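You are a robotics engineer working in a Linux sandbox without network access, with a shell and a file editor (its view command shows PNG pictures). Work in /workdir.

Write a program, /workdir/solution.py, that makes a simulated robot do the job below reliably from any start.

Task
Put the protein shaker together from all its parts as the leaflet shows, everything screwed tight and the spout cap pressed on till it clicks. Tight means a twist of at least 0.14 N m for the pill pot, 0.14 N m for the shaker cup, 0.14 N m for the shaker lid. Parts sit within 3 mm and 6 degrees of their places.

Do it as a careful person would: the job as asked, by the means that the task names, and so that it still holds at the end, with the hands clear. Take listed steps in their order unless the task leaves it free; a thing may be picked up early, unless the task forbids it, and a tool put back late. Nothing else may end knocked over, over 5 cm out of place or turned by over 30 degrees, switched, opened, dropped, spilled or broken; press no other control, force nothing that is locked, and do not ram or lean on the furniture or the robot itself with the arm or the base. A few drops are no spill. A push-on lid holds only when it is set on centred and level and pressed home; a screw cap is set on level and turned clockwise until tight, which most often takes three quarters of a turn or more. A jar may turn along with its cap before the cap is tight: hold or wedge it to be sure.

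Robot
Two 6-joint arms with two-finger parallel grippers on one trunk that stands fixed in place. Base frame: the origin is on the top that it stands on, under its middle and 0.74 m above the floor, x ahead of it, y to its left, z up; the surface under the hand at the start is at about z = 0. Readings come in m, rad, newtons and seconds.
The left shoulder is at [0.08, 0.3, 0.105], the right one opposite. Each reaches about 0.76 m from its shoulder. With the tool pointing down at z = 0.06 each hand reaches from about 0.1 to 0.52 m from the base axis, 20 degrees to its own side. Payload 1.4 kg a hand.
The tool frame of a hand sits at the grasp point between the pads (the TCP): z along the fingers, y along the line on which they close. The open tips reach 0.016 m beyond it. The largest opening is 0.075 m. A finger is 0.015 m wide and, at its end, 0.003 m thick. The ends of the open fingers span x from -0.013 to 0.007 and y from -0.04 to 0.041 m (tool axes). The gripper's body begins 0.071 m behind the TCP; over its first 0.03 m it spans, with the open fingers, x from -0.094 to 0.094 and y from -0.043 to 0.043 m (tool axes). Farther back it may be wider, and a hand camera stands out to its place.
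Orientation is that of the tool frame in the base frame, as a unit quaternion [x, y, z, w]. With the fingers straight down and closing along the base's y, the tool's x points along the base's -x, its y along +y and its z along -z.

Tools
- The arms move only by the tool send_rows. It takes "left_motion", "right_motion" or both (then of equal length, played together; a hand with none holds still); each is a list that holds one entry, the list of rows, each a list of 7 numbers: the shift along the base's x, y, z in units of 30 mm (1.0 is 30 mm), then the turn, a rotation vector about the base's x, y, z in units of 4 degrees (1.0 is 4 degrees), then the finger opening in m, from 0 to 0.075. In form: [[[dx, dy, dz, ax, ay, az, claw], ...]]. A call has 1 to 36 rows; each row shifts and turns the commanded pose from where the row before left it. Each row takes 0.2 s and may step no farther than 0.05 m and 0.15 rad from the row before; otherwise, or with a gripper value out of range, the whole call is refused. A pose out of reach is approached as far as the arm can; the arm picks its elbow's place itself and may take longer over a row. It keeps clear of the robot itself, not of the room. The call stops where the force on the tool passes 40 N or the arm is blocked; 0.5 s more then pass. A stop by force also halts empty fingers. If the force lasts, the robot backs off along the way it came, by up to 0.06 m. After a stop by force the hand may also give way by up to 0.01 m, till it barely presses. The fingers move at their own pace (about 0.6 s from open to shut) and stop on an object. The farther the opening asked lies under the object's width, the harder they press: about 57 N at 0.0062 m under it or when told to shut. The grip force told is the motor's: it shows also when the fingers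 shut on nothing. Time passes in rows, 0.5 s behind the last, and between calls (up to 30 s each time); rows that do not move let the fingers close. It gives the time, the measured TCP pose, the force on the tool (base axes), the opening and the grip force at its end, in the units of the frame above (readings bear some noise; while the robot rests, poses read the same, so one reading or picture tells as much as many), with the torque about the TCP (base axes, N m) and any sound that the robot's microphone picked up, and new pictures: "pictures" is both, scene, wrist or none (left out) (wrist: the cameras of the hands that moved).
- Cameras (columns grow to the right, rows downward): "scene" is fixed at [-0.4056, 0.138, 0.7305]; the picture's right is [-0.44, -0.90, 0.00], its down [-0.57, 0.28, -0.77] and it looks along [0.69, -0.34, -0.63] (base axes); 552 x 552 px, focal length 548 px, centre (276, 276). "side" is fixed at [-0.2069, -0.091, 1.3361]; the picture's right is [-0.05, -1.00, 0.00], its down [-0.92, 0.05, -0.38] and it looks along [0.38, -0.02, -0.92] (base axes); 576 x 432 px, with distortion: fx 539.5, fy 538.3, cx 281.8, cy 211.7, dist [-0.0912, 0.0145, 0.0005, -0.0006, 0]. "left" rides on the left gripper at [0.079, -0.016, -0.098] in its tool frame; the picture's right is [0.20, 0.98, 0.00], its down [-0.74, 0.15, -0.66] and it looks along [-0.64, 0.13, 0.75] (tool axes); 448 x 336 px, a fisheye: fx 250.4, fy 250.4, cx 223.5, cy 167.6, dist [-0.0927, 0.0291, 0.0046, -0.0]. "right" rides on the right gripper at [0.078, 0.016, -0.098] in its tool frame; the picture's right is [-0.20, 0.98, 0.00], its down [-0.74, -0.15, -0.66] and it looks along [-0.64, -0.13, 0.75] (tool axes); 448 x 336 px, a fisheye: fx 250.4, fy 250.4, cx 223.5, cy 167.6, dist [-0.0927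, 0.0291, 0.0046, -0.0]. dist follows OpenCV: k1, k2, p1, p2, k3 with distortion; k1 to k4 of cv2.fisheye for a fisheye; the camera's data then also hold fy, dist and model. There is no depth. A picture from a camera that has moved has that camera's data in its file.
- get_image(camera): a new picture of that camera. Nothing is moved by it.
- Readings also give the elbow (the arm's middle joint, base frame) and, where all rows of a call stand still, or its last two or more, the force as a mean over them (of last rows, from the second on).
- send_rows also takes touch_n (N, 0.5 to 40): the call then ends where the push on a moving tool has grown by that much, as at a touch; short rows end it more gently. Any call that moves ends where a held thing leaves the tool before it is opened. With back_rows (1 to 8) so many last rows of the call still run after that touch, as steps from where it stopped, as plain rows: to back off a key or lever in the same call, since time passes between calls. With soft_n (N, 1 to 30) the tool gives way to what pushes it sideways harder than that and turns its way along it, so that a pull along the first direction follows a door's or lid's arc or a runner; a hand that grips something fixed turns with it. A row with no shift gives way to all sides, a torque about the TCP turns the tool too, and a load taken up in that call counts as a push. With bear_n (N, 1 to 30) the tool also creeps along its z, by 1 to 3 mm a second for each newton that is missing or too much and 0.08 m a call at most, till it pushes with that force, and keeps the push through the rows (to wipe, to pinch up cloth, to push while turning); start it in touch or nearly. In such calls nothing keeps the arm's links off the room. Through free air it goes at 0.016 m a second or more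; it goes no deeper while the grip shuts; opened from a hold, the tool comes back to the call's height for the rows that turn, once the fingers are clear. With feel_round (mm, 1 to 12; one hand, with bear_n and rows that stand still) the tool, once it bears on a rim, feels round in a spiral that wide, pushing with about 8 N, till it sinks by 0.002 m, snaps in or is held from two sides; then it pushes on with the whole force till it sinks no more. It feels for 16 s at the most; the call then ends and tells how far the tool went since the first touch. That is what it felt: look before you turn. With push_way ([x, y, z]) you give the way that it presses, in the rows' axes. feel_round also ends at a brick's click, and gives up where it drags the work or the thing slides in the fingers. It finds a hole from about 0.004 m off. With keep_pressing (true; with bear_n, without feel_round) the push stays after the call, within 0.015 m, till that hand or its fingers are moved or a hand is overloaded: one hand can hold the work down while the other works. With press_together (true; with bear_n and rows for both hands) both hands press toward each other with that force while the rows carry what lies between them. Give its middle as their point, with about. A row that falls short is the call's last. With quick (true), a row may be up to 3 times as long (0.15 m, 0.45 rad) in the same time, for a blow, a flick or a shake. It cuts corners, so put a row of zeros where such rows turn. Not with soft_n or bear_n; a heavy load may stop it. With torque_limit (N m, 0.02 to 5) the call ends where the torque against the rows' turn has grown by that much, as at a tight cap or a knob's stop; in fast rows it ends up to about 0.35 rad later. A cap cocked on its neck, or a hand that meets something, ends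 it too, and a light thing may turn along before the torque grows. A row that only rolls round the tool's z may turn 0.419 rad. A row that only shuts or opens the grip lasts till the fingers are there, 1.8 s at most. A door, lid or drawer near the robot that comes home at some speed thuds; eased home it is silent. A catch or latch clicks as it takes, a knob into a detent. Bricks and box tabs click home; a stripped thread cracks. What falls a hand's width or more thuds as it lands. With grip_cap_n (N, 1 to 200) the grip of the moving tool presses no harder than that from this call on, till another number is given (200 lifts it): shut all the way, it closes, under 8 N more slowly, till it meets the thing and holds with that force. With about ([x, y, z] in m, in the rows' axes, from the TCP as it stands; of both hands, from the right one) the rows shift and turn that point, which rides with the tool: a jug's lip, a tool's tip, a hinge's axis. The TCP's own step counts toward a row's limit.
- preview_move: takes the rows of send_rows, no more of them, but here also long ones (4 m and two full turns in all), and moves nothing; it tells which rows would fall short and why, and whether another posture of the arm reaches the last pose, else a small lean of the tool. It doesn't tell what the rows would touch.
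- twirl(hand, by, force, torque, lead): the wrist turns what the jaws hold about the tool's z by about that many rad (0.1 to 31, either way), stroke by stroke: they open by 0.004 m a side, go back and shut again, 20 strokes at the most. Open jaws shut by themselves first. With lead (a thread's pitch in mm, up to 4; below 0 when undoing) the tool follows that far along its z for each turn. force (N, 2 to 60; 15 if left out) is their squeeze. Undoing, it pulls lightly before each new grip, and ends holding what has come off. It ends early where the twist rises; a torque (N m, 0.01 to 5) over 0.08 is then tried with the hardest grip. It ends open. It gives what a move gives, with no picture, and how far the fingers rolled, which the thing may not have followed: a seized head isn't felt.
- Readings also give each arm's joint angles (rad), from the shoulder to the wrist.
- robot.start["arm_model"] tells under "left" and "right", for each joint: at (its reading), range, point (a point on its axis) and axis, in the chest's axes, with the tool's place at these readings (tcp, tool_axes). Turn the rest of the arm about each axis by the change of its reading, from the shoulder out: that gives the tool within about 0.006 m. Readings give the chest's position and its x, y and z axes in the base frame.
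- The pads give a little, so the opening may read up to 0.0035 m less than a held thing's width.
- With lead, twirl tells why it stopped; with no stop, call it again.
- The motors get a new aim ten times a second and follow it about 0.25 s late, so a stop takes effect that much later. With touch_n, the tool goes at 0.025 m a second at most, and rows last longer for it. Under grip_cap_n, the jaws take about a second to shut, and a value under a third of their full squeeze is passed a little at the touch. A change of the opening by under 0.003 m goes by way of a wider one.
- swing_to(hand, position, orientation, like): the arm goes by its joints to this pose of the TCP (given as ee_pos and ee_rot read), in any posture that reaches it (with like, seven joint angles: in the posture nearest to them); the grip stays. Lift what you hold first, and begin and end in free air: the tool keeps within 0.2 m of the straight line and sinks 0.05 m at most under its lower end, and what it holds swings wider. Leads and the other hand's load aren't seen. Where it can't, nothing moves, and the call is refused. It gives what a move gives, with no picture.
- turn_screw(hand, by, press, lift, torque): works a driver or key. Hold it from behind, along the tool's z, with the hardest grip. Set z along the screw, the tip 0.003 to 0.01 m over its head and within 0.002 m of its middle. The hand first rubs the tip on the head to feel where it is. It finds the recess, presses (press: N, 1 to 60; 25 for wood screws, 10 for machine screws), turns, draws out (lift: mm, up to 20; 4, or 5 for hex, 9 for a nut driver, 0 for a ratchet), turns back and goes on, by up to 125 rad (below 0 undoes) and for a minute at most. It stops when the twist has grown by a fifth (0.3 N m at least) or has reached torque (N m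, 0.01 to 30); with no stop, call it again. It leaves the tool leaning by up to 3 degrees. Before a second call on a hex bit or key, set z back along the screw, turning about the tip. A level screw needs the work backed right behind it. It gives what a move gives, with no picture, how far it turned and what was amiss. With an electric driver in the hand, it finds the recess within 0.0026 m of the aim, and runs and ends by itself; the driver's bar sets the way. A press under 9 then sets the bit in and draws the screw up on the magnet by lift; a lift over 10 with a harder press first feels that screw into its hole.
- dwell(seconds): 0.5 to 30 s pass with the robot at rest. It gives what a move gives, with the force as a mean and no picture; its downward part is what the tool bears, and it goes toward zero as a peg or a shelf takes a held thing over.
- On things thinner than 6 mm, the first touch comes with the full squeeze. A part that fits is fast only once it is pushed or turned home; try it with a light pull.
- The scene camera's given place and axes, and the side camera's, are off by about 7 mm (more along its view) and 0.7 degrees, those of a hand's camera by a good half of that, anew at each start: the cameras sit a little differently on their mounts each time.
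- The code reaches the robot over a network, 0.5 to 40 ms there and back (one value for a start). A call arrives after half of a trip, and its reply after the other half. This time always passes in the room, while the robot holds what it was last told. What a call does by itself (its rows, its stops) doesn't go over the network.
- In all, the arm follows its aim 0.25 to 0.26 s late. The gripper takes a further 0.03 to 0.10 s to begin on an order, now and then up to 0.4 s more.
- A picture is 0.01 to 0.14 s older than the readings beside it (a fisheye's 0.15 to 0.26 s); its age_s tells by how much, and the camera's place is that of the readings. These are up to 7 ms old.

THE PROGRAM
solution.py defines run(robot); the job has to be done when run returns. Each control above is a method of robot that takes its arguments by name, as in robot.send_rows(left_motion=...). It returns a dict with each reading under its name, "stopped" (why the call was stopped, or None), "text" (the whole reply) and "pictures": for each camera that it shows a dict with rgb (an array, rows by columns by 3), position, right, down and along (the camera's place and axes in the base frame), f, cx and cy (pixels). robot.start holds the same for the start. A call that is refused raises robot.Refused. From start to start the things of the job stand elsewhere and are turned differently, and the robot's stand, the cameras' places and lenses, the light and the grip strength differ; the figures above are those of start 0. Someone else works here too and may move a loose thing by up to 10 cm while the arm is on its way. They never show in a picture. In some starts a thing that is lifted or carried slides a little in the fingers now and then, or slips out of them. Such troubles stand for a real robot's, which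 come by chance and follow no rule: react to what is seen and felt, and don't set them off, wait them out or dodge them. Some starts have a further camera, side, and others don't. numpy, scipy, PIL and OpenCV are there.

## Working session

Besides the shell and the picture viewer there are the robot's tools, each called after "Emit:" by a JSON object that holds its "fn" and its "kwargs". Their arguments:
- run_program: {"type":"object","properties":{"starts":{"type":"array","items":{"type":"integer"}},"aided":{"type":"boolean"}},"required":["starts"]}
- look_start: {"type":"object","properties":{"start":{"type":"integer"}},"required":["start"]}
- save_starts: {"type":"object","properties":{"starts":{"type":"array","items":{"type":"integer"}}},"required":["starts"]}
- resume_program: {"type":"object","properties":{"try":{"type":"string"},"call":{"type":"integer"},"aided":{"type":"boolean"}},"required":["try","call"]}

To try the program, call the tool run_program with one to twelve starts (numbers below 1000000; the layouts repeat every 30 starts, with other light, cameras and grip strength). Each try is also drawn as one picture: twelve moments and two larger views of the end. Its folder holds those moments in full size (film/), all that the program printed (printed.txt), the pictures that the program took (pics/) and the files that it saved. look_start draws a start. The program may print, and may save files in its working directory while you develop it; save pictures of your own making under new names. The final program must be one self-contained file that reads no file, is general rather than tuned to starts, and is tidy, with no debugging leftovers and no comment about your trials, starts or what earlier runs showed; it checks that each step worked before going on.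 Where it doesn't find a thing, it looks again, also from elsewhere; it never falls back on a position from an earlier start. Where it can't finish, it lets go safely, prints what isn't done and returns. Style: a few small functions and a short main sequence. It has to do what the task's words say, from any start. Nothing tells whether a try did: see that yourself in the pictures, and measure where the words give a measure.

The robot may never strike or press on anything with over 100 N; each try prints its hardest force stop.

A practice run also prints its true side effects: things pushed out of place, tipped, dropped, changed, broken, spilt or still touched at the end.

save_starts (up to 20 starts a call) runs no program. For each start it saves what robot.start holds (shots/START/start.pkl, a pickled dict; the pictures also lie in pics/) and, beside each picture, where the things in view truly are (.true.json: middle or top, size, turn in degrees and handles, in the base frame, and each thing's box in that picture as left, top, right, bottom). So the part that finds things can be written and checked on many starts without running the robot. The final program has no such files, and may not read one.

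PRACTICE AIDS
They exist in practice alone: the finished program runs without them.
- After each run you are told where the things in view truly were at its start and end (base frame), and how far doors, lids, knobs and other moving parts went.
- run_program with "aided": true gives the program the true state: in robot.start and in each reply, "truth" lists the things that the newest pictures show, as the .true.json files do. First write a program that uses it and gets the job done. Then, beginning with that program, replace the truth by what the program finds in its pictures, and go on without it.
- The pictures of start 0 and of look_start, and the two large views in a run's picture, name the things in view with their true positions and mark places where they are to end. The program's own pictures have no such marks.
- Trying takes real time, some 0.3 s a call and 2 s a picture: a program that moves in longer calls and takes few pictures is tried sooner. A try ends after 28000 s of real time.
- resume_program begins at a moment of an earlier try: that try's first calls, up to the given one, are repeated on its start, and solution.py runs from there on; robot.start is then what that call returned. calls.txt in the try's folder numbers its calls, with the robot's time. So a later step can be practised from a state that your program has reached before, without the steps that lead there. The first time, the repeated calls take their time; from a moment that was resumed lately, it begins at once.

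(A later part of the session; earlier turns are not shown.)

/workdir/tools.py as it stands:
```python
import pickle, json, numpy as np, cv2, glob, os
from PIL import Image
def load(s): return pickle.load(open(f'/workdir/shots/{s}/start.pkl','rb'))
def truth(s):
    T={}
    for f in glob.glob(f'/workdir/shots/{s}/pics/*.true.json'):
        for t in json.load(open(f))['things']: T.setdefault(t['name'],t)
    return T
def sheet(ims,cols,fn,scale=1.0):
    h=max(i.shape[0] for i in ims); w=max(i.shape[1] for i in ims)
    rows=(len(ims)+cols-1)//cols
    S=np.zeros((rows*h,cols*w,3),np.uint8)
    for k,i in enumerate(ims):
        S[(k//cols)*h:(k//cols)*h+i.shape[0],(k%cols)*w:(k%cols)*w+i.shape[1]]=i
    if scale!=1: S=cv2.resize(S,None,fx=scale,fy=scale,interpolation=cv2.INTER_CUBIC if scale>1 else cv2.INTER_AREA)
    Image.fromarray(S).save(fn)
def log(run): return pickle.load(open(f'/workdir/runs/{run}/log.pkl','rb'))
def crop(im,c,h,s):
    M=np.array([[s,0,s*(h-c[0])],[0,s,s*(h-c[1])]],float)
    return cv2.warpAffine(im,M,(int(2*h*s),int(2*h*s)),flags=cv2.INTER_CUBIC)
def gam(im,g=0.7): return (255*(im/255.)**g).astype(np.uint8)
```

View /workdir/v/a.png

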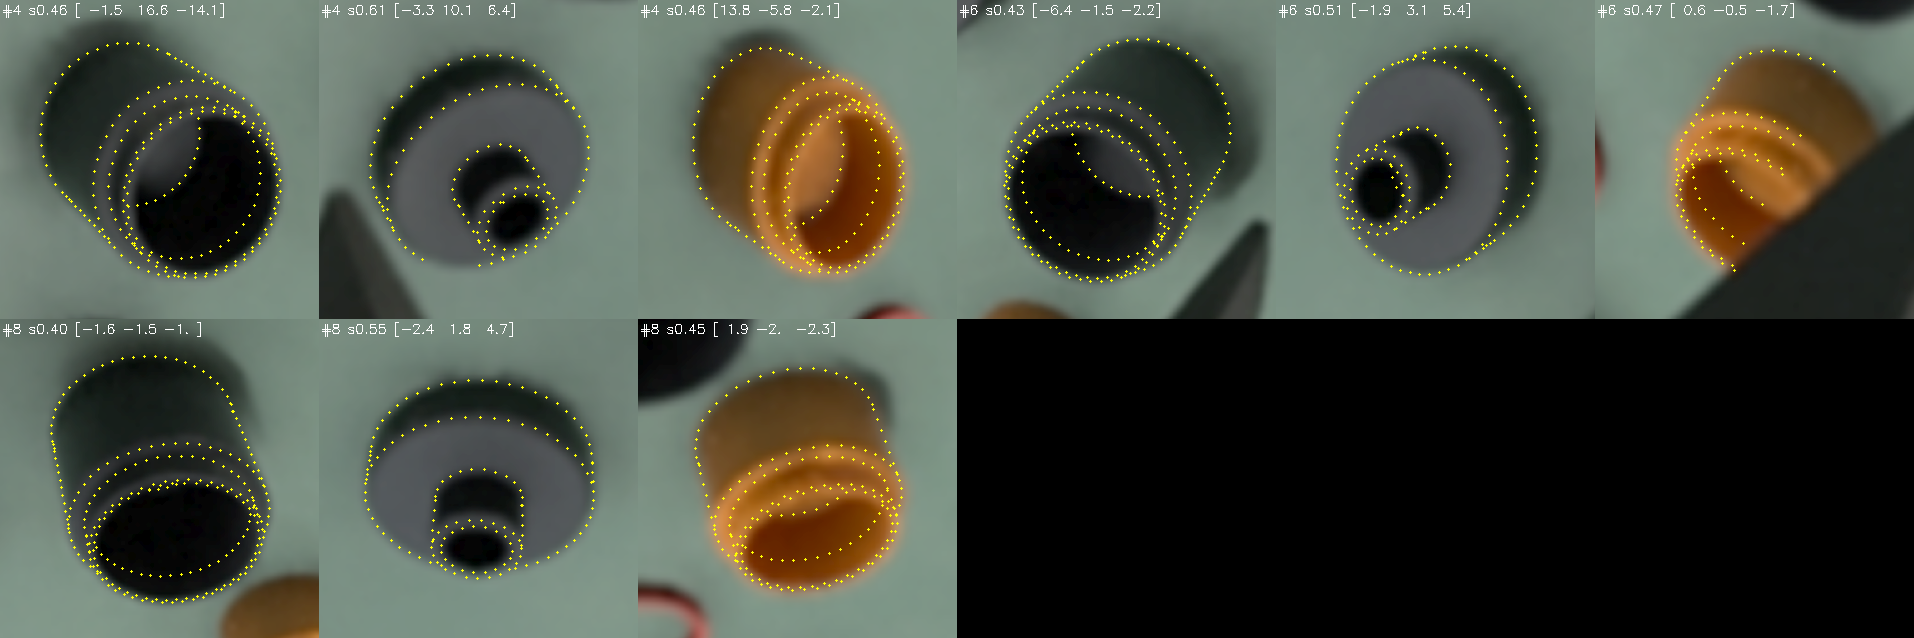

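```bash
cd /workdir && python3 replay.py 014_start9 17 28 /tmp/s.py | cut -c1-200; cat cal2.py; cat dims.py
```

```text
4 l shaker       d 0.31 s 0.46 [ -1.5  16.6 -14.1] [ 3.2 -0.7] sd [0.4 0.5 0.9] True err [5.5 1.1] [-1.  -0.8 -1.2 -0.3 -2.   1.1 -0. ]
4 l lid          d 0.33 s 0.61 [-3.3 10.1  6.4] [ 1.8 -2.1] sd [0.5 1.4 1.7] True err [ 2.  -0.1] [-1.3 -0.6 -0.8 -0.8 -2.4  1.3  0. ]
4 l pill pot     d 0.36 s 0.46 [13.8 -5.8 -2.1] [0.  0.6] sd [1.3 0.9 1.5] True err [ 5.9 -3.5] [-1.7 -0.8 -0.7 -0.6 -2.6  1.   0. ]
6 l shaker       d 0.30 s 0.43 [-6.4 -1.5 -2.2] [0.4 0.6] sd [0.6 0.3 0.9] True err [ 7.4 -2.1] [-1.5  0.3 -1.6 -1.  -2.4 -0.2  0. ]
6 l lid          d 0.31 s 0.51 [-1.9  3.1  5.4] [ 2.1 -1.7] sd [0.8 0.9 1.5] True err [ 5.1 -2.3] [-1.8  0.1 -1.2 -1.3 -2.6 -0.5  0. ]
6 l pill pot     d 0.37 s 0.47 [ 0.6 -0.5 -1.7] [-0.2  1.6] sd [3.4 1.1 3.1] True err [ 7.5 -3. ] [-1.8  0.1 -1.1 -1.3 -2.6 -0.6  0.1]
8 l shaker       d 0.28 s 0.40 [-1.6 -1.5 -1. ] [ 3.  -0.2] sd [0.6 0.3 0.8] True err [ 7.8 -1.3] [-1.7 -0.4 -0.8 -1.5 -2.7 -0.4  0.2]
8 l lid          d 0.30 s 0.55 [-2.4  1.8  4.7] [ 1.6 -0.3] sd [0.8 1.  1.2] True err [ 5.2 -2.1] [-1.7 -0.3 -0.7 -1.6 -2.7 -0.3  0.4]
8 l pill pot     d 0.36 s 0.45 [ 1.9 -2.  -2.3] [0.3 1.7] sd [1.7 0.6 1.3] True err [ 8.2 -3.3] [-1.7 -0.3 -0.8 -1.5 -2.7 -0.3  0.5]
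10 l pill pot     d 0.26 s 0.46 [-0.7 -1.   1.2] [0.1 1. ] sd [0.7 0.3 0.6] True err [ 7.8 -3.8] [-1.7 -0.1 -1.  -1.5 -2.7 -0.1  0.6]
10 l carry loop   d 0.33 s 0.56 [ 8.1 -1.3  1.3] [0.9 0.1] sd [1.9 1.3 1.3] True err [ 3.8 -6.3] [-1.9 -0.1 -1.  -1.5 -2.7 -0.1  0.6]
10 l spout cap    d 0.39 s 0.82 [ 11.1 -15.3  -2.9] [-0.5  1.2] sd [3.8 5.3 2.9] True err [ 2.2 -6.8] [-1.8 -0.1 -0.9 -1.5 -2.7 -0.1  0.7]
10 l scoop        d 0.41 s 0.52 [20.9 -2.  -7. ] [-1.9 -0.7] sd [5.9 0.6 2.5] True err [ 8.9 -6.6] [-1.9 -0.2 -0.9 -1.5 -2.7 -0.1  0.6]
10 l cup          d 0.46 s 0.44 [ 38.9 -17.3   1.5] [0.7 0.5] sd [3.5 1.7 0.3] True err [ 32.1 -20.2] [-2.  -0.1 -1.  -1.4 -2.7 -0.1  0.7]
12 l shaker       d 0.37 s 0.45 [ 0.4 -2.4 -3.9] [3.8 0.7] sd [1.3 0.3 1.2] False err [ 6.8 -2.4] [-2.  -0.1 -1.  -1.4 -2.7 -0.1  0.7]
12 l lid          d 0.37 s 0.55 [-0.6 -1.3 -0.4] [0.9 0.5] sd [2.4 1.3 2.5] True err [ 3.2 -2.8] [-2.  -0.1 -1.  -1.4 -2.8 -0.1  0.7]
14 l pill pot     d 0.25 s 0.40 [1.5 1.6 1.4] [ 0.3 -0.9] sd [5.1 0.3 3.1] True err [ 6.7 -4.4] [-2.  -0.2 -0.9 -1.4 -2.7 -0.   0.7]
14 l scoop        d 0.40 s 0.44 [5.9 1.2 0. ] [3.7 1.2] sd [5.8 0.7 2.4] True err [10.1 -6.6] [-1.9 -0.1 -0.9 -1.4 -2.7  0.1  0.7]
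left off [-1.9 -0.1 -0.9 -1.4 -2.7  0.1  0.7]
17 r pill pot     d 0.31 s 0.35 [ 10.3  29.9 -32.9] [-0.5  0.4] sd [11.4  9.1 16.9] True err [ 7.1 -3.6] [-1.6 -0.9  0.2  0.8  0.3 -0.   0. ]
17 r carry loop   d 0.26 s 0.44 [ 0.3 -4.5  7.8] [ 4.1 -0.1] sd [0.8 0.2 1. ] True err [ 7.2 -3.9] [ 0.3 -0.6  1.6 -0.5  2.3  3.6 -0. ]
17 r spout cap    d 0.28 s 0.74 [ 7.1 -3.6 -1.7] [-2.7  1.1] sd [1.4 1.3 2.1] True err [ 6.1 -5. ] [ 0.4 -0.5  1.4 -0.   2.1  4.7 -0. ]
17 r mixing grid  d 0.31 s 0.55 [1.  0.9 6. ] [-1.9  2.9] sd [0.7 2.4 2.1] True err [ 8.6 -3.8] [-0.4 -1.   2.3 -1.2  1.   3.4 -0. ]
17 r divider      d 0.34 s 0.41 [ 6.7 -5.3 -1.4] [-0.5  0.6] sd [4.6 3.6 4.4] True err [10.3 -4.4] [-0.4 -1.   2.3 -1.2  1.   3.4 -0. ]
17 r cup          d 0.36 s 0.44 [-16.4  13.2  -1.7] [-0.   1.4] sd [9.8 1.3 7.9] False err [ 36.2 -13.4] [-0.4 -1.   2.3 -1.2  1.   3.4 -0. ]
17 r scoop        d 0.39 s 0.47 [ 2.1  7.6 -6.7] [-3.  -0.8] sd [3.5 2.1 2.6] True err [9.7 1.6] [-0.3 -0.9  2.2 -1.   1.1  4.3  0. ]
19 r carry loop   d 0.28 s 0.65 [-0.   0.6  1.3] [-1.8  0.5] sd [0.4 0.8 1.1] True err [ 7.1 -2. ] [-0.3 -0.8  2.1 -0.8  1.1  4.6  0. ]
19 r lid          d 0.31 s 0.53 [-0.7 -1.  -9.1] [-1.7  0.9] sd [0.8 1.1 1.4] True err [ 5.1 -1.2] [-1.  -0.3  0.8  0.5 -0.   4.6  0.1]
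19 r pill pot     d 0.34 s 0.47 [-2.7  0.3 -1.9] [-1.1  0.7] sd [0.2 1.4 1.1] True err [ 8.2 -1.1] [-1.3 -0.1  0.5  0.6 -0.3  4.3  0.1]
19 r shaker       d 0.37 s 0.51 [-3.5  2.9 -5.3] [-1.7  1. ] sd [0.6 1.7 1.3] True err [ 7.1 -0.3] [-1.6  0.   0.2  0.9 -0.6  4.2  0.1]
21 r lid          d 0.27 s 0.38 [1.8 2.4 2.2] [0.5 0.5] sd [0.6 0.7 1.2] True err [ 4.3 -1.5] [-1.7 -0.6  1.3  0.3 -0.8  4.3  0.6]
21 r mixing grid  d 0.29 s 0.52 [0.4 3.1 2.5] [-0.3  0.3] sd [4.2 2.1 4.9] True err [-1.1 -2.5] [-1.7 -0.8  1.6  0.1 -0.8  4.5  0.6]
21 r spout cap    d 0.33 s 0.77 [ 6.7  1.2 -4.5] [-1.2 -1. ] sd [3.1 0.3 2.6] True err [ 1.  -4.7] [-1.6 -0.8  1.6  0.1 -0.7  4.6  0.8]
21 r shaker       d 0.33 s 0.44 [ 1.7  2.3 -3.3] [1.  1.3] sd [0.6 1.  0.8] True err [ 6.8 -0.2] [-1.6 -0.8  1.6 -0.  -0.7  4.6  0.8]
21 r carry loop   d 0.38 s 0.50 [-0.   0.4  0.5] [ 0.2 -0.7] sd [2.4 1.  1.8] True err [ 4.9 -4.8] [-1.6 -0.8  1.6  0.  -0.8  4.6  0.9]
21 r pill pot     d 0.38 s 0.41 [ 1.2  0.  -0.8] [0.8 0.9] sd [1.6 1.6 1.4] True err [ 8.1 -1.7] [-1.6 -0.9  1.7 -0.1 -0.8  4.5  0.9]
21 r divider      d 0.39 s 0.37 [ 0.8  0.8 -0.2] [-0.2 -1.4] sd [5.8 1.  3.6] True err [-1.4 -5.4] [-1.6 -0.8  1.7 -0.1 -0.8  4.6  0.9]
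23 r spout cap    d 0.33 s 0.78 [  1.2   4.4 -10.3] [-0.9 -0.9] sd [1.8 2.8 2. ] False err [ 1.4 -4. ] [-1.6 -0.8  1.7 -0.1 -0.8  4.6  0.9]
23 r divider      d 0.33 s 0.37 [-1.4 -0.7 -5.4] [-0.6 -0.6] sd [4.  3.1 2.9] True err [-1.7 -5.1] [-1.8 -0.6  1.1  0.1 -1.1  4.3  1.4]
23 r lid          d 0.40 s 0.50 [-1.9  2.4 -8.2] [-0.3  0.1] sd [0.3 3.4 1.5] True err [ 4. -0.] [-1.9  0.1  0.1  0.9 -1.3  4.4  1.4]
25 r mixing grid  d 0.29 s 0.51 [-1.9 -1.  -1.7] [-0.5  0.9] sd [1.8 1.2 1.5] True err [-1.5 -2. ] [-1.8  0.2 -0.2  1.  -1.2  4.6  1.5]
25 r spout cap    d 0.33 s 0.78 [ 4.4  0.1 -4.9] [-0.7 -0.5] sd [3.3 0.4 2. ] True err [ 1.4 -2.8] [-1.7  0.3 -0.4  1.1 -1.1  4.7  1.6]
25 r pill pot     d 0.36 s 0.43 [-2.7 -1.6 -0.6] [0.8 2. ] sd [3.9 2.5 2.2] True err [ 8.  -0.4] [-1.7  0.3 -0.3  1.1 -1.1  4.7  1.6]
25 r carry loop   d 0.37 s 0.51 [-0.5  0.8 -1.5] [ 1.4 -0.7] sd [2.6 0.9 1.4] True err [ 4.9 -3.3] [-1.7  0.3 -0.4  1.1 -1.1  4.8  1.6]
25 r divider      d 0.39 s 0.36 [ 0.1  0.  -2.1] [-0.  -1.3] sd [5.3 1.2 2.5] True err [-1.5 -5.1] [-1.7  0.3 -0.4  1.1 -1.   4.8  1.6]
27 r mixing grid  d 0.25 s 0.63 [-2.2 -0.8  2.5] [-0.4  1.2] sd [0.2 0.1 1.1] True err [-1.3 -1.7] [-1.7  0.3 -0.4  1.  -1.   4.8  1.9]
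27 r spout cap    d 0.29 s 0.51 [-1.5  0.3 -2.7] [ 0.6 -0.5] sd [1.5 1.2 3.3] True err [ 1.  -2.7] [-1.7  0.2 -0.3  0.9 -1.1  4.8  2. ]
27 r divider      d 0.31 s 0.37 [-0.3  0.7 -0.5] [ 0.1 -0.1] sd [2.9 0.6 3.6] True err [-2.  -4.8] [-1.7  0.2 -0.3  0.9 -1.1  4.8  2. ]
27 r lid          d 0.34 s 0.58 [-3.  -0.4  0.5] [-0.5  0.3] sd [0.3 1.4 1.5] True err [3.8 0.5] [-1.8  0.3 -0.4  0.9 -1.1  4.8  2.2]
27 r carry loop   d 0.36 s 0.61 [-3.3 -0.3  0.1] [ 1.  -0.2] sd [1.8 3.  3.4] True err [ 4.5 -3.2] [-1.8  0.3 -0.4  0.9 -1.1  4.8  2.3]
27 r shaker       d 0.40 s 0.88 [-3.2  0.6 -0.9] [ 0.5 -0.1] sd [0.6 4.3 3.8] True err [6.5 1.5] [-1.8  0.4 -0.5  0.9 -1.1  4.9  2.3]
27 r pill pot     d 0.41 s 0.44 [-2.5 -0.8 -1. ] [0.  1.1] sd [0.7 2.1 1.6] True err [ 8.  -0.3] [-1.9  0.4 -0.5  0.9 -1.1  4.9  2.4]
right off [-1.9  0.4 -0.5  0.9 -1.1  4.9  2.4]
err [[6.6, 1.6], [10.0, -2.1], [8.0, -0.3], [-1.1, -5.1], [33.6, -15.0], [4.9, -3.3], [-0.8, -1.7], [4.3, 0.8], [1.8, -2.8]]
from dims import *
from scipy.optimize import least_squares
np.set_printoptions(precision=2,suppress=True,linewidth=220)
D=pickle.load(open('cal.pkl','rb'))
def frames(q,side):
    R=rz(q[0]); o=np.array([0.06,0.3*side,0.1053]); p=o+R@[0.02,0,0]; ax=[np.array([0,0,1.]),R[:,1],R[:,1],R[:,1]]
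    R=R@ry(q[1]); e=p+R@[0,0,0.264]
    R=R@ry(q[2]); w=e+R@[-0.06,0,0.245]
    R=R@ry(q[3]); W=w+R@[0,0,0.0738]; ax.append(R[:,0])
    R=R@rx(q[4])@rz(q[5]); ax.append(R[:,2])
    return np.array([o,p,e,w,W,W]),np.array(ax),W+R@[0.044,0,0.1668],R
def grav(q,side):
    O,A,t,R=frames(q,side)
    C=[(1,(O[1]+O[2])/2,1.2),(2,(O[2]+O[3])/2,0.9),(3,(O[3]+O[4])/2,0.4),(4,O[4]+R[:,2]*0.02,0.4),(5,O[4]+R@[0.02,0,0.08],0.6)]
    return np.array([sum(m*A[j]@np.cross(c-O[j],[0,0,-9.81]) for k,c,m in C if k>=j) for j in range(6)])
sh=M['pill pot'][0]([23,28,24.6,11.5,37.3])
def obsinfo(pic,p,R,mp,mR,fp,fR):
    v=View(pic); v.p=p+R@mp; v.R=R@mR
    P,uv,n=outline(v,sh,fp,fR); o,w=match(v,uv,n,1.5); w=w/(1+(o/0.5)**2)
    piv=fp+fR@[0,0,0.025]; J=jacobian(v,P,n,piv)[:,:5]; H=J.T@(J*w[:,None])/0.3**2/10
    C=np.linalg.inv(H)+np.diag([0.0004**2]*3+[0.003**2]*2)
    return np.linalg.cholesky(np.linalg.inv(C)).T,piv
for h,side in (('right',-1),('left',1)):
  for runs in (('009_start4',),('009_start34',),('009_start64',)):
    O=[]
    for run in runs:
        mp,mR,out=D[run,h]
        for q,p,R,c,fp,fR,sc,pic in out:
            if run=='009_start64' and h=='right' and abs(c[0]-0.292)<0.01 and False: continue
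            W,piv=obsinfo(pic,p,R,mp,mR,fp,fR); O.append((q,p,R,c,piv,fR[:,2],W,grav(q,side)))
    def res(x,raw=False):
        r=[]
        for q,p,R,c,piv,ax,W,g in O:
            p0,R0=fk(q,side); p1,R1=fk(q+x[:6]+x[6:12]*g+x[12:18]*np.tanh(g/0.1),side); Q=R1@R0.T
            d=p1+Q@(piv-p0)-c-[0,0,0.025]; a=Q@ax
            e=np.r_[d,-a[1],a[0]]; r.append(e*[1e3,1e3,1e3,57,57] if raw else W@e)
        if raw: return np.array(r)
        return np.r_[np.ravel(r),x[:6]/0.03,x[6:12]/S1,x[12:18]/S2]
    for S1,S2 in ((1e-6,1e-6),(0.02,1e-6),(0.02,0.01)):
        f=least_squares(res,np.zeros(18),loss='soft_l1',x_scale=np.r_[[0.03]*6,[S1]*6,[S2]*6])
        print(h,runs,'cost %.0f'%f.cost,'off',np.degrees(f.x[:6]),'k',f.x[6:12]*1e3,'play',np.degrees(f.x[12:]),'mad',np.median(np.abs(res(f.x,True)),0))
print(np.array([o[-1] for o in O]))
import sys
from tools import *
exec(open('old/kin.py').read()); exec(open('old/vis.py').read())
np.set_printoptions(precision=2,suppress=True,linewidth=200)
def draw(view,uvs,c,h=64,s=4,cols=((255,255,0),(255,0,255),(0,255,255))):
    im=gam(crop(view.rgb,c,h,s)).copy()
    for uv,col in zip(uvs,cols):
        for u in (uv-c+h)*s: cv2.circle(im,(int(round(u[0])),int(round(u[1]))),1,col,-1)
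    return im
def fit0(view,shape,p,R,sp=0.01,sr=0.06):
    P,uv,n=outline(view,shape,p,R)
    sh=np.stack(np.meshgrid(np.arange(-24,25),np.arange(-24,25)),-1).reshape(-1,2)
    best=(-1,)
    mid=uv.mean(0)
    for sc in (0.92,0.96,1,1.04,1.08):
        g=view.edge((mid+(uv-mid)*sc)[:,None]+sh,n[:,None]); S=(g/(g+6*view.noise)).mean(0)
        if S.max()>best[0]: best=(S.max(),sh[S.argmax()],sc)
    c=P.mean(0); d=np.linalg.norm(c-view.p)
    p=p+view.p+view.rays(view.project(c)+best[1])*d/best[2]-c
    x=np.zeros(6); L=np.diag([sp**-2]*3+[sr**-2]*2+[0.3**-2])
    for reach in (4,3,3,2,2,1.5,1.5,1.5):
        P,uv,n=outline(view,shape,p,R); piv=P.mean(0)
        o,w=match(view,uv,n,reach); J=jacobian(view,P,n,piv); dx=np.zeros(6)
        for k in range(3):
            ww=w/(1+((o-J@dx)/(reach/3))**2)
            dx=np.linalg.solve(J.T@(J*ww[:,None])+L,J.T@(ww*o)-L@x)
        x+=dx; Q=rotvec(dx[3:]); p=piv+Q@(p-piv)+dx[:3]; R=Q@R
    return p,R,w.mean()
M={
'powder pot':(lambda d:Shape([(d[0],29,0,d[1]),(d[0],d[2],d[1],d[4]),(0,d[0],0,d[3])]),[23.5,40,25.3,2.5,49]),
'pill pot':(lambda d:Shape([(d[0],29,0,d[1]),(d[0],d[2],d[1],d[4]),(0,d[0],0,d[3])]),[23.5,29,25.3,12,38]),
'shaker cup':(lambda d:Shape([(d[0],29,0,d[1]),(d[0],d[2],d[1],162),(d[4],d[0],d[3]-3,d[3])]),[23.5,145,25.3,153,20]),
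'shaker lid':(lambda d:Shape([(d[0],29,0,d[1]),(d[0],d[2],d[1],d[3])]),[9,15,11.5,32]),
'spout cap':(lambda d:Shape([(0,15,0,d[0])]),[20]),
'carry loop':(lambda d:Shape([(d[0],29.5,0,d[4]),(d[1],d[2],0,d[4],d[3])]),[26,11,15,40.5,8]),
'mixing grid':(lambda d:Shape([(d[0],22,0,d[1]),(0,d[2],0,d[3])]),[19,2.5,5.5,20]),
'pill divider':(lambda d:Shape([(0,d[0],0,d[4])],[(a,d[0],d[1],d[2],0,d[3]) for a in (0,120,240)]),[5.5,22.3,1,13,24.5]),
'powder scoop':(lambda d:Shape([(d[0],18,0,d[1]),(0,d[0],0,2)],[(0,d[2],d[3],d[4],d[1],43)]),[15.5,20,15,18,5]),
}
OFF={'carry loop':0.013,'pill divider':0.005}
if __name__=='__main__':
  ims=[]; DATA=[]
  for name,(mk,d) in M.items():
    d=np.array(d,float); obs=[]
    for run in ('008_start4','008_start34'):
      for r in log(run):
        if r['tag']==name and r.get('pictures'):
            t=[t for t in r['truth'] if t['name']==name][0]; v=View(r['pictures']['right'])
            c=np.array(t['centre'])*[1,1,0]; best=None
            for da in ((0,) if mk(d).round else (0,180,90,-90,60)):
                R=rz(np.radians(t['yaw']+da)); p0=c-R[:,0]*OFF.get(name,0)
                f=fit0(v,mk(d),p0,R)
                if best is None or f[2]>best[2]: best=f+(da,p0)
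            obs.append([v,best[0],best[1],r,run,best[4]])
            if not mk(d).round: print('da',best[3],end=' ')
    for it in range(6):
        H=np.eye(len(d))*4; b=np.zeros(len(d)); sol=[]
        for o_ in obs:
            v,p,R=o_[:3]; sh=mk(d); eye=(v.p-p)@R; st=2*np.linalg.norm(eye)/250
            P,T=sh.lines(eye,st); keep=~sh.hides(P,eye); W=P@R.T+p; uv=v.project(W); keep&=v.at(v.free,uv,False)>0
            t=v.project(W+1e-4*T@R.T)-uv; n=np.c_[-t[:,1],t[:,0]]/np.linalg.norm(t,axis=1)[:,None]
            Jd=[]
            for k in range(len(d)):
                P2,_=mk(d+1e-5*np.eye(len(d))[k]).lines(eye,st)
                Jd.append(((v.project(P2@R.T+p)-uv)*n).sum(1)/1e-5)
            Jd=np.array(Jd).T[keep]; W,uv,n=W[keep],uv[keep],n[keep]; piv=W.mean(0)
            o,w=match(v,uv,n,2.5 if it<3 else 1.5); w=w/(1+(o/0.8)**2); J=jacobian(v,W,n,piv)
            A=np.linalg.inv(J.T@(J*w[:,None])+np.diag([1e3]*3+[100]*3)); B=J.T@(Jd*w[:,None]); g=J.T@(w*o)
            H+=Jd.T@(Jd*w[:,None])-B.T@A@B; b+=Jd.T@(w*o)-B.T@A@g; sol.append((A,B,g,piv))
        dd=np.linalg.solve(H,b); d+=dd
        for o_,(A,B,g,piv) in zip(obs,sol):
            dx=A@(g-B@dd); Q=rotvec(dx[3:]); o_[1]=piv+Q@(o_[1]-piv)+dx[:3]; o_[2]=Q@o_[2]
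    print(name,d)
    for k,(v,p,R,r,run,p0) in enumerate(obs):
        top=np.array([0,0,mk(d).height-0.01])
        print('   ',run[4:],'dp',(p+R@top-p0-top)*1e3,'tilt',np.degrees(R[:2,2]),joints(r,'right'))
        if k in (1,len(obs)-1): _,uv,_=outline(v,mk(d),p,R); ims.append(draw(v,[uv],v.project(p+top),64,2.5))
  sheet(ims,6,'v/a.png')
```

```bash
cd /workdir && python3 -c "
from tools import *
for s in range(30):
    T=truth(s); st=load(s)
    print(s,list(st['pictures']), [ (n,T[n]['centre'][:2],T[n]['yaw']) for n in T if 'leaf' in n], len([n for n in T if 'pod' not in n]), 'L',np.round(st['left_ee_pos'],2),'R',np.round(st['right_ee_pos'],2))
ims=[]
for s in (17,21):
    st=load(s)
    for c in ('scene','side','left','right'):
        ims.append(gam(st['pictures'][c]['rgb']) if c in st['pictures'] else np.zeros((10,10,3),np.uint8))
sheet(ims,4,'v/a.png',0.8)
"
```

```text
0 ['scene', 'right', 'left', 'side'] [('leaflet', [0.475, 0.112], -48.0)] 10 L [0.31 0.3  0.18] R [ 0.4  -0.3   0.11]
1 ['scene', 'right', 'left', 'side'] [('leaflet', [0.522, 0.083], -45.0)] 10 L [0.31 0.3  0.18] R [ 0.4  -0.3   0.13]
2 ['scene', 'right', 'left', 'side'] [('leaflet', [0.451, 0.066], -45.0)] 10 L [0.3  0.24 0.3 ] R [ 0.4  -0.3   0.13]
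3 ['scene', 'right', 'left', 'side'] [('leaflet', [0.628, -0.21], -90.0)] 10 L [0.4  0.3  0.12] R [ 0.4  -0.3   0.13]
4 ['scene', 'right', 'left', 'side'] [('leaflet', [0.522, 0.083], -45.0)] 10 L [0.31 0.3  0.18] R [ 0.4  -0.3   0.13]
5 ['scene', 'right', 'left', 'side'] [('leaflet', [0.512, 0.096], -45.0)] 10 L [0.31 0.3  0.18] R [ 0.4  -0.3   0.13]
6 ['scene', 'right', 'left', 'side'] [] 9 L [0.3  0.24 0.13] R [ 0.4  -0.3   0.13]
7 ['scene', 'right', 'left', 'side'] [('leaflet', [0.464, 0.133], -47.0)] 10 L [0.31 0.3  0.18] R [ 0.4  -0.3   0.12]
8 ['scene', 'right', 'left', 'side'] [('leaflet', [0.503, 0.02], -45.0)] 10 L [0.3  0.24 0.18] R [ 0.4  -0.3   0.13]
9 ['scene', 'right', 'left', 'side'] [('leaflet', [0.353, 0.336], -2.0)] 10 L [0.3  0.24 0.13] R [ 0.4  -0.3   0.13]
10 ['scene', 'right', 'left', 'side'] [('leaflet', [0.486, 0.048], -45.0)] 10 L [0.3  0.24 0.18] R [ 0.4  -0.3   0.13]
11 ['scene', 'right', 'left', 'side'] [('leaflet', [0.628, -0.11], -90.0)] 10 L [0.4  0.3  0.13] R [ 0.4  -0.3   0.13]
12 ['scene', 'right', 'left', 'side'] [('leaflet', [0.39, 0.343], -3.0)] 10 L [0.39 0.22 0.14] R [ 0.4  -0.3   0.12]
13 ['scene', 'right', 'left', 'side'] [('leaflet', [0.551, 0.041], -46.0)] 10 L [0.3  0.24 0.13] R [ 0.4  -0.3   0.13]
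14 ['scene', 'right', 'left', 'side'] [('leaflet', [0.473, 0.121], -46.0)] 10 L [0.31 0.3  0.18] R [ 0.4  -0.3   0.13]
15 ['scene', 'right', 'left', 'side'] [('leaflet', [0.445, 0.14], -48.0)] 10 L [0.31 0.3  0.18] R [ 0.4  -0.3   0.13]
16 ['scene', 'right', 'left', 'side'] [('leaflet', [0.362, 0.354], 0.0)] 10 L [0.39 0.22 0.12] R [ 0.4  -0.3   0.12]
17 ['scene', 'right', 'left', 'side'] [] 9 L [0.4  0.3  0.13] R [ 0.4  -0.3   0.13]
18 ['scene', 'right', 'left', 'side'] [('leaflet', [0.622, -0.097], -89.0)] 10 L [0.4  0.3  0.13] R [ 0.4  -0.3   0.13]
19 ['scene', 'right', 'left', 'side'] [('leaflet', [0.479, 0.051], -44.0)] 10 L [0.3  0.24 0.18] R [ 0.4  -0.3   0.13]
20 ['scene', 'right', 'left', 'side'] [('leaflet', [0.477, 0.049], -47.0)] 10 L [0.3  0.24 0.18] R [ 0.4  -0.3   0.13]
21 ['scene', 'right', 'left', 'side'] [] 9 L [0.4  0.3  0.13] R [ 0.16 -0.54  0.13]
22 ['scene', 'right', 'left', 'side'] [('leaflet', [0.473, 0.031], -43.0)] 10 L [0.3  0.24 0.18] R [ 0.4  -0.3   0.13]
23 ['scene', 'right', 'left', 'side'] [] 9 L [0.4  0.3  0.12] R [ 0.4  -0.3   0.13]
24 ['scene', 'right', 'left', 'side'] [('leaflet', [0.54, 0.055], -43.0)] 10 L [0.31 0.3  0.18] R [ 0.4  -0.3   0.13]
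25 ['scene', 'right', 'left', 'side'] [('leaflet', [0.528, -0.5], -90.0)] 11 L [0.19 0.63 0.11] R [ 0.4  -0.3   0.13]
26 ['scene', 'right', 'left', 'side'] [('leaflet', [0.476, 0.241], -39.0)] 10 L [0.3  0.24 0.13] R [ 0.4  -0.3   0.13]
27 ['scene', 'right', 'left', 'side'] [('leaflet', [0.492, 0.053], -49.0)] 10 L [0.31 0.3  0.18] R [ 0.4  -0.3   0.13]
28 ['scene', 'right', 'left', 'side'] [('leaflet', [0.522, 0.013], -45.0)] 10 L [0.3  0.24 0.13] R [ 0.4  -0.3   0.13]
29 ['scene', 'right', 'left', 'side'] [('leaflet', [0.514, 0.052], -46.0)] 10 L [0.31 0.3  0.18] R [ 0.4  -0.3   0.13]
```

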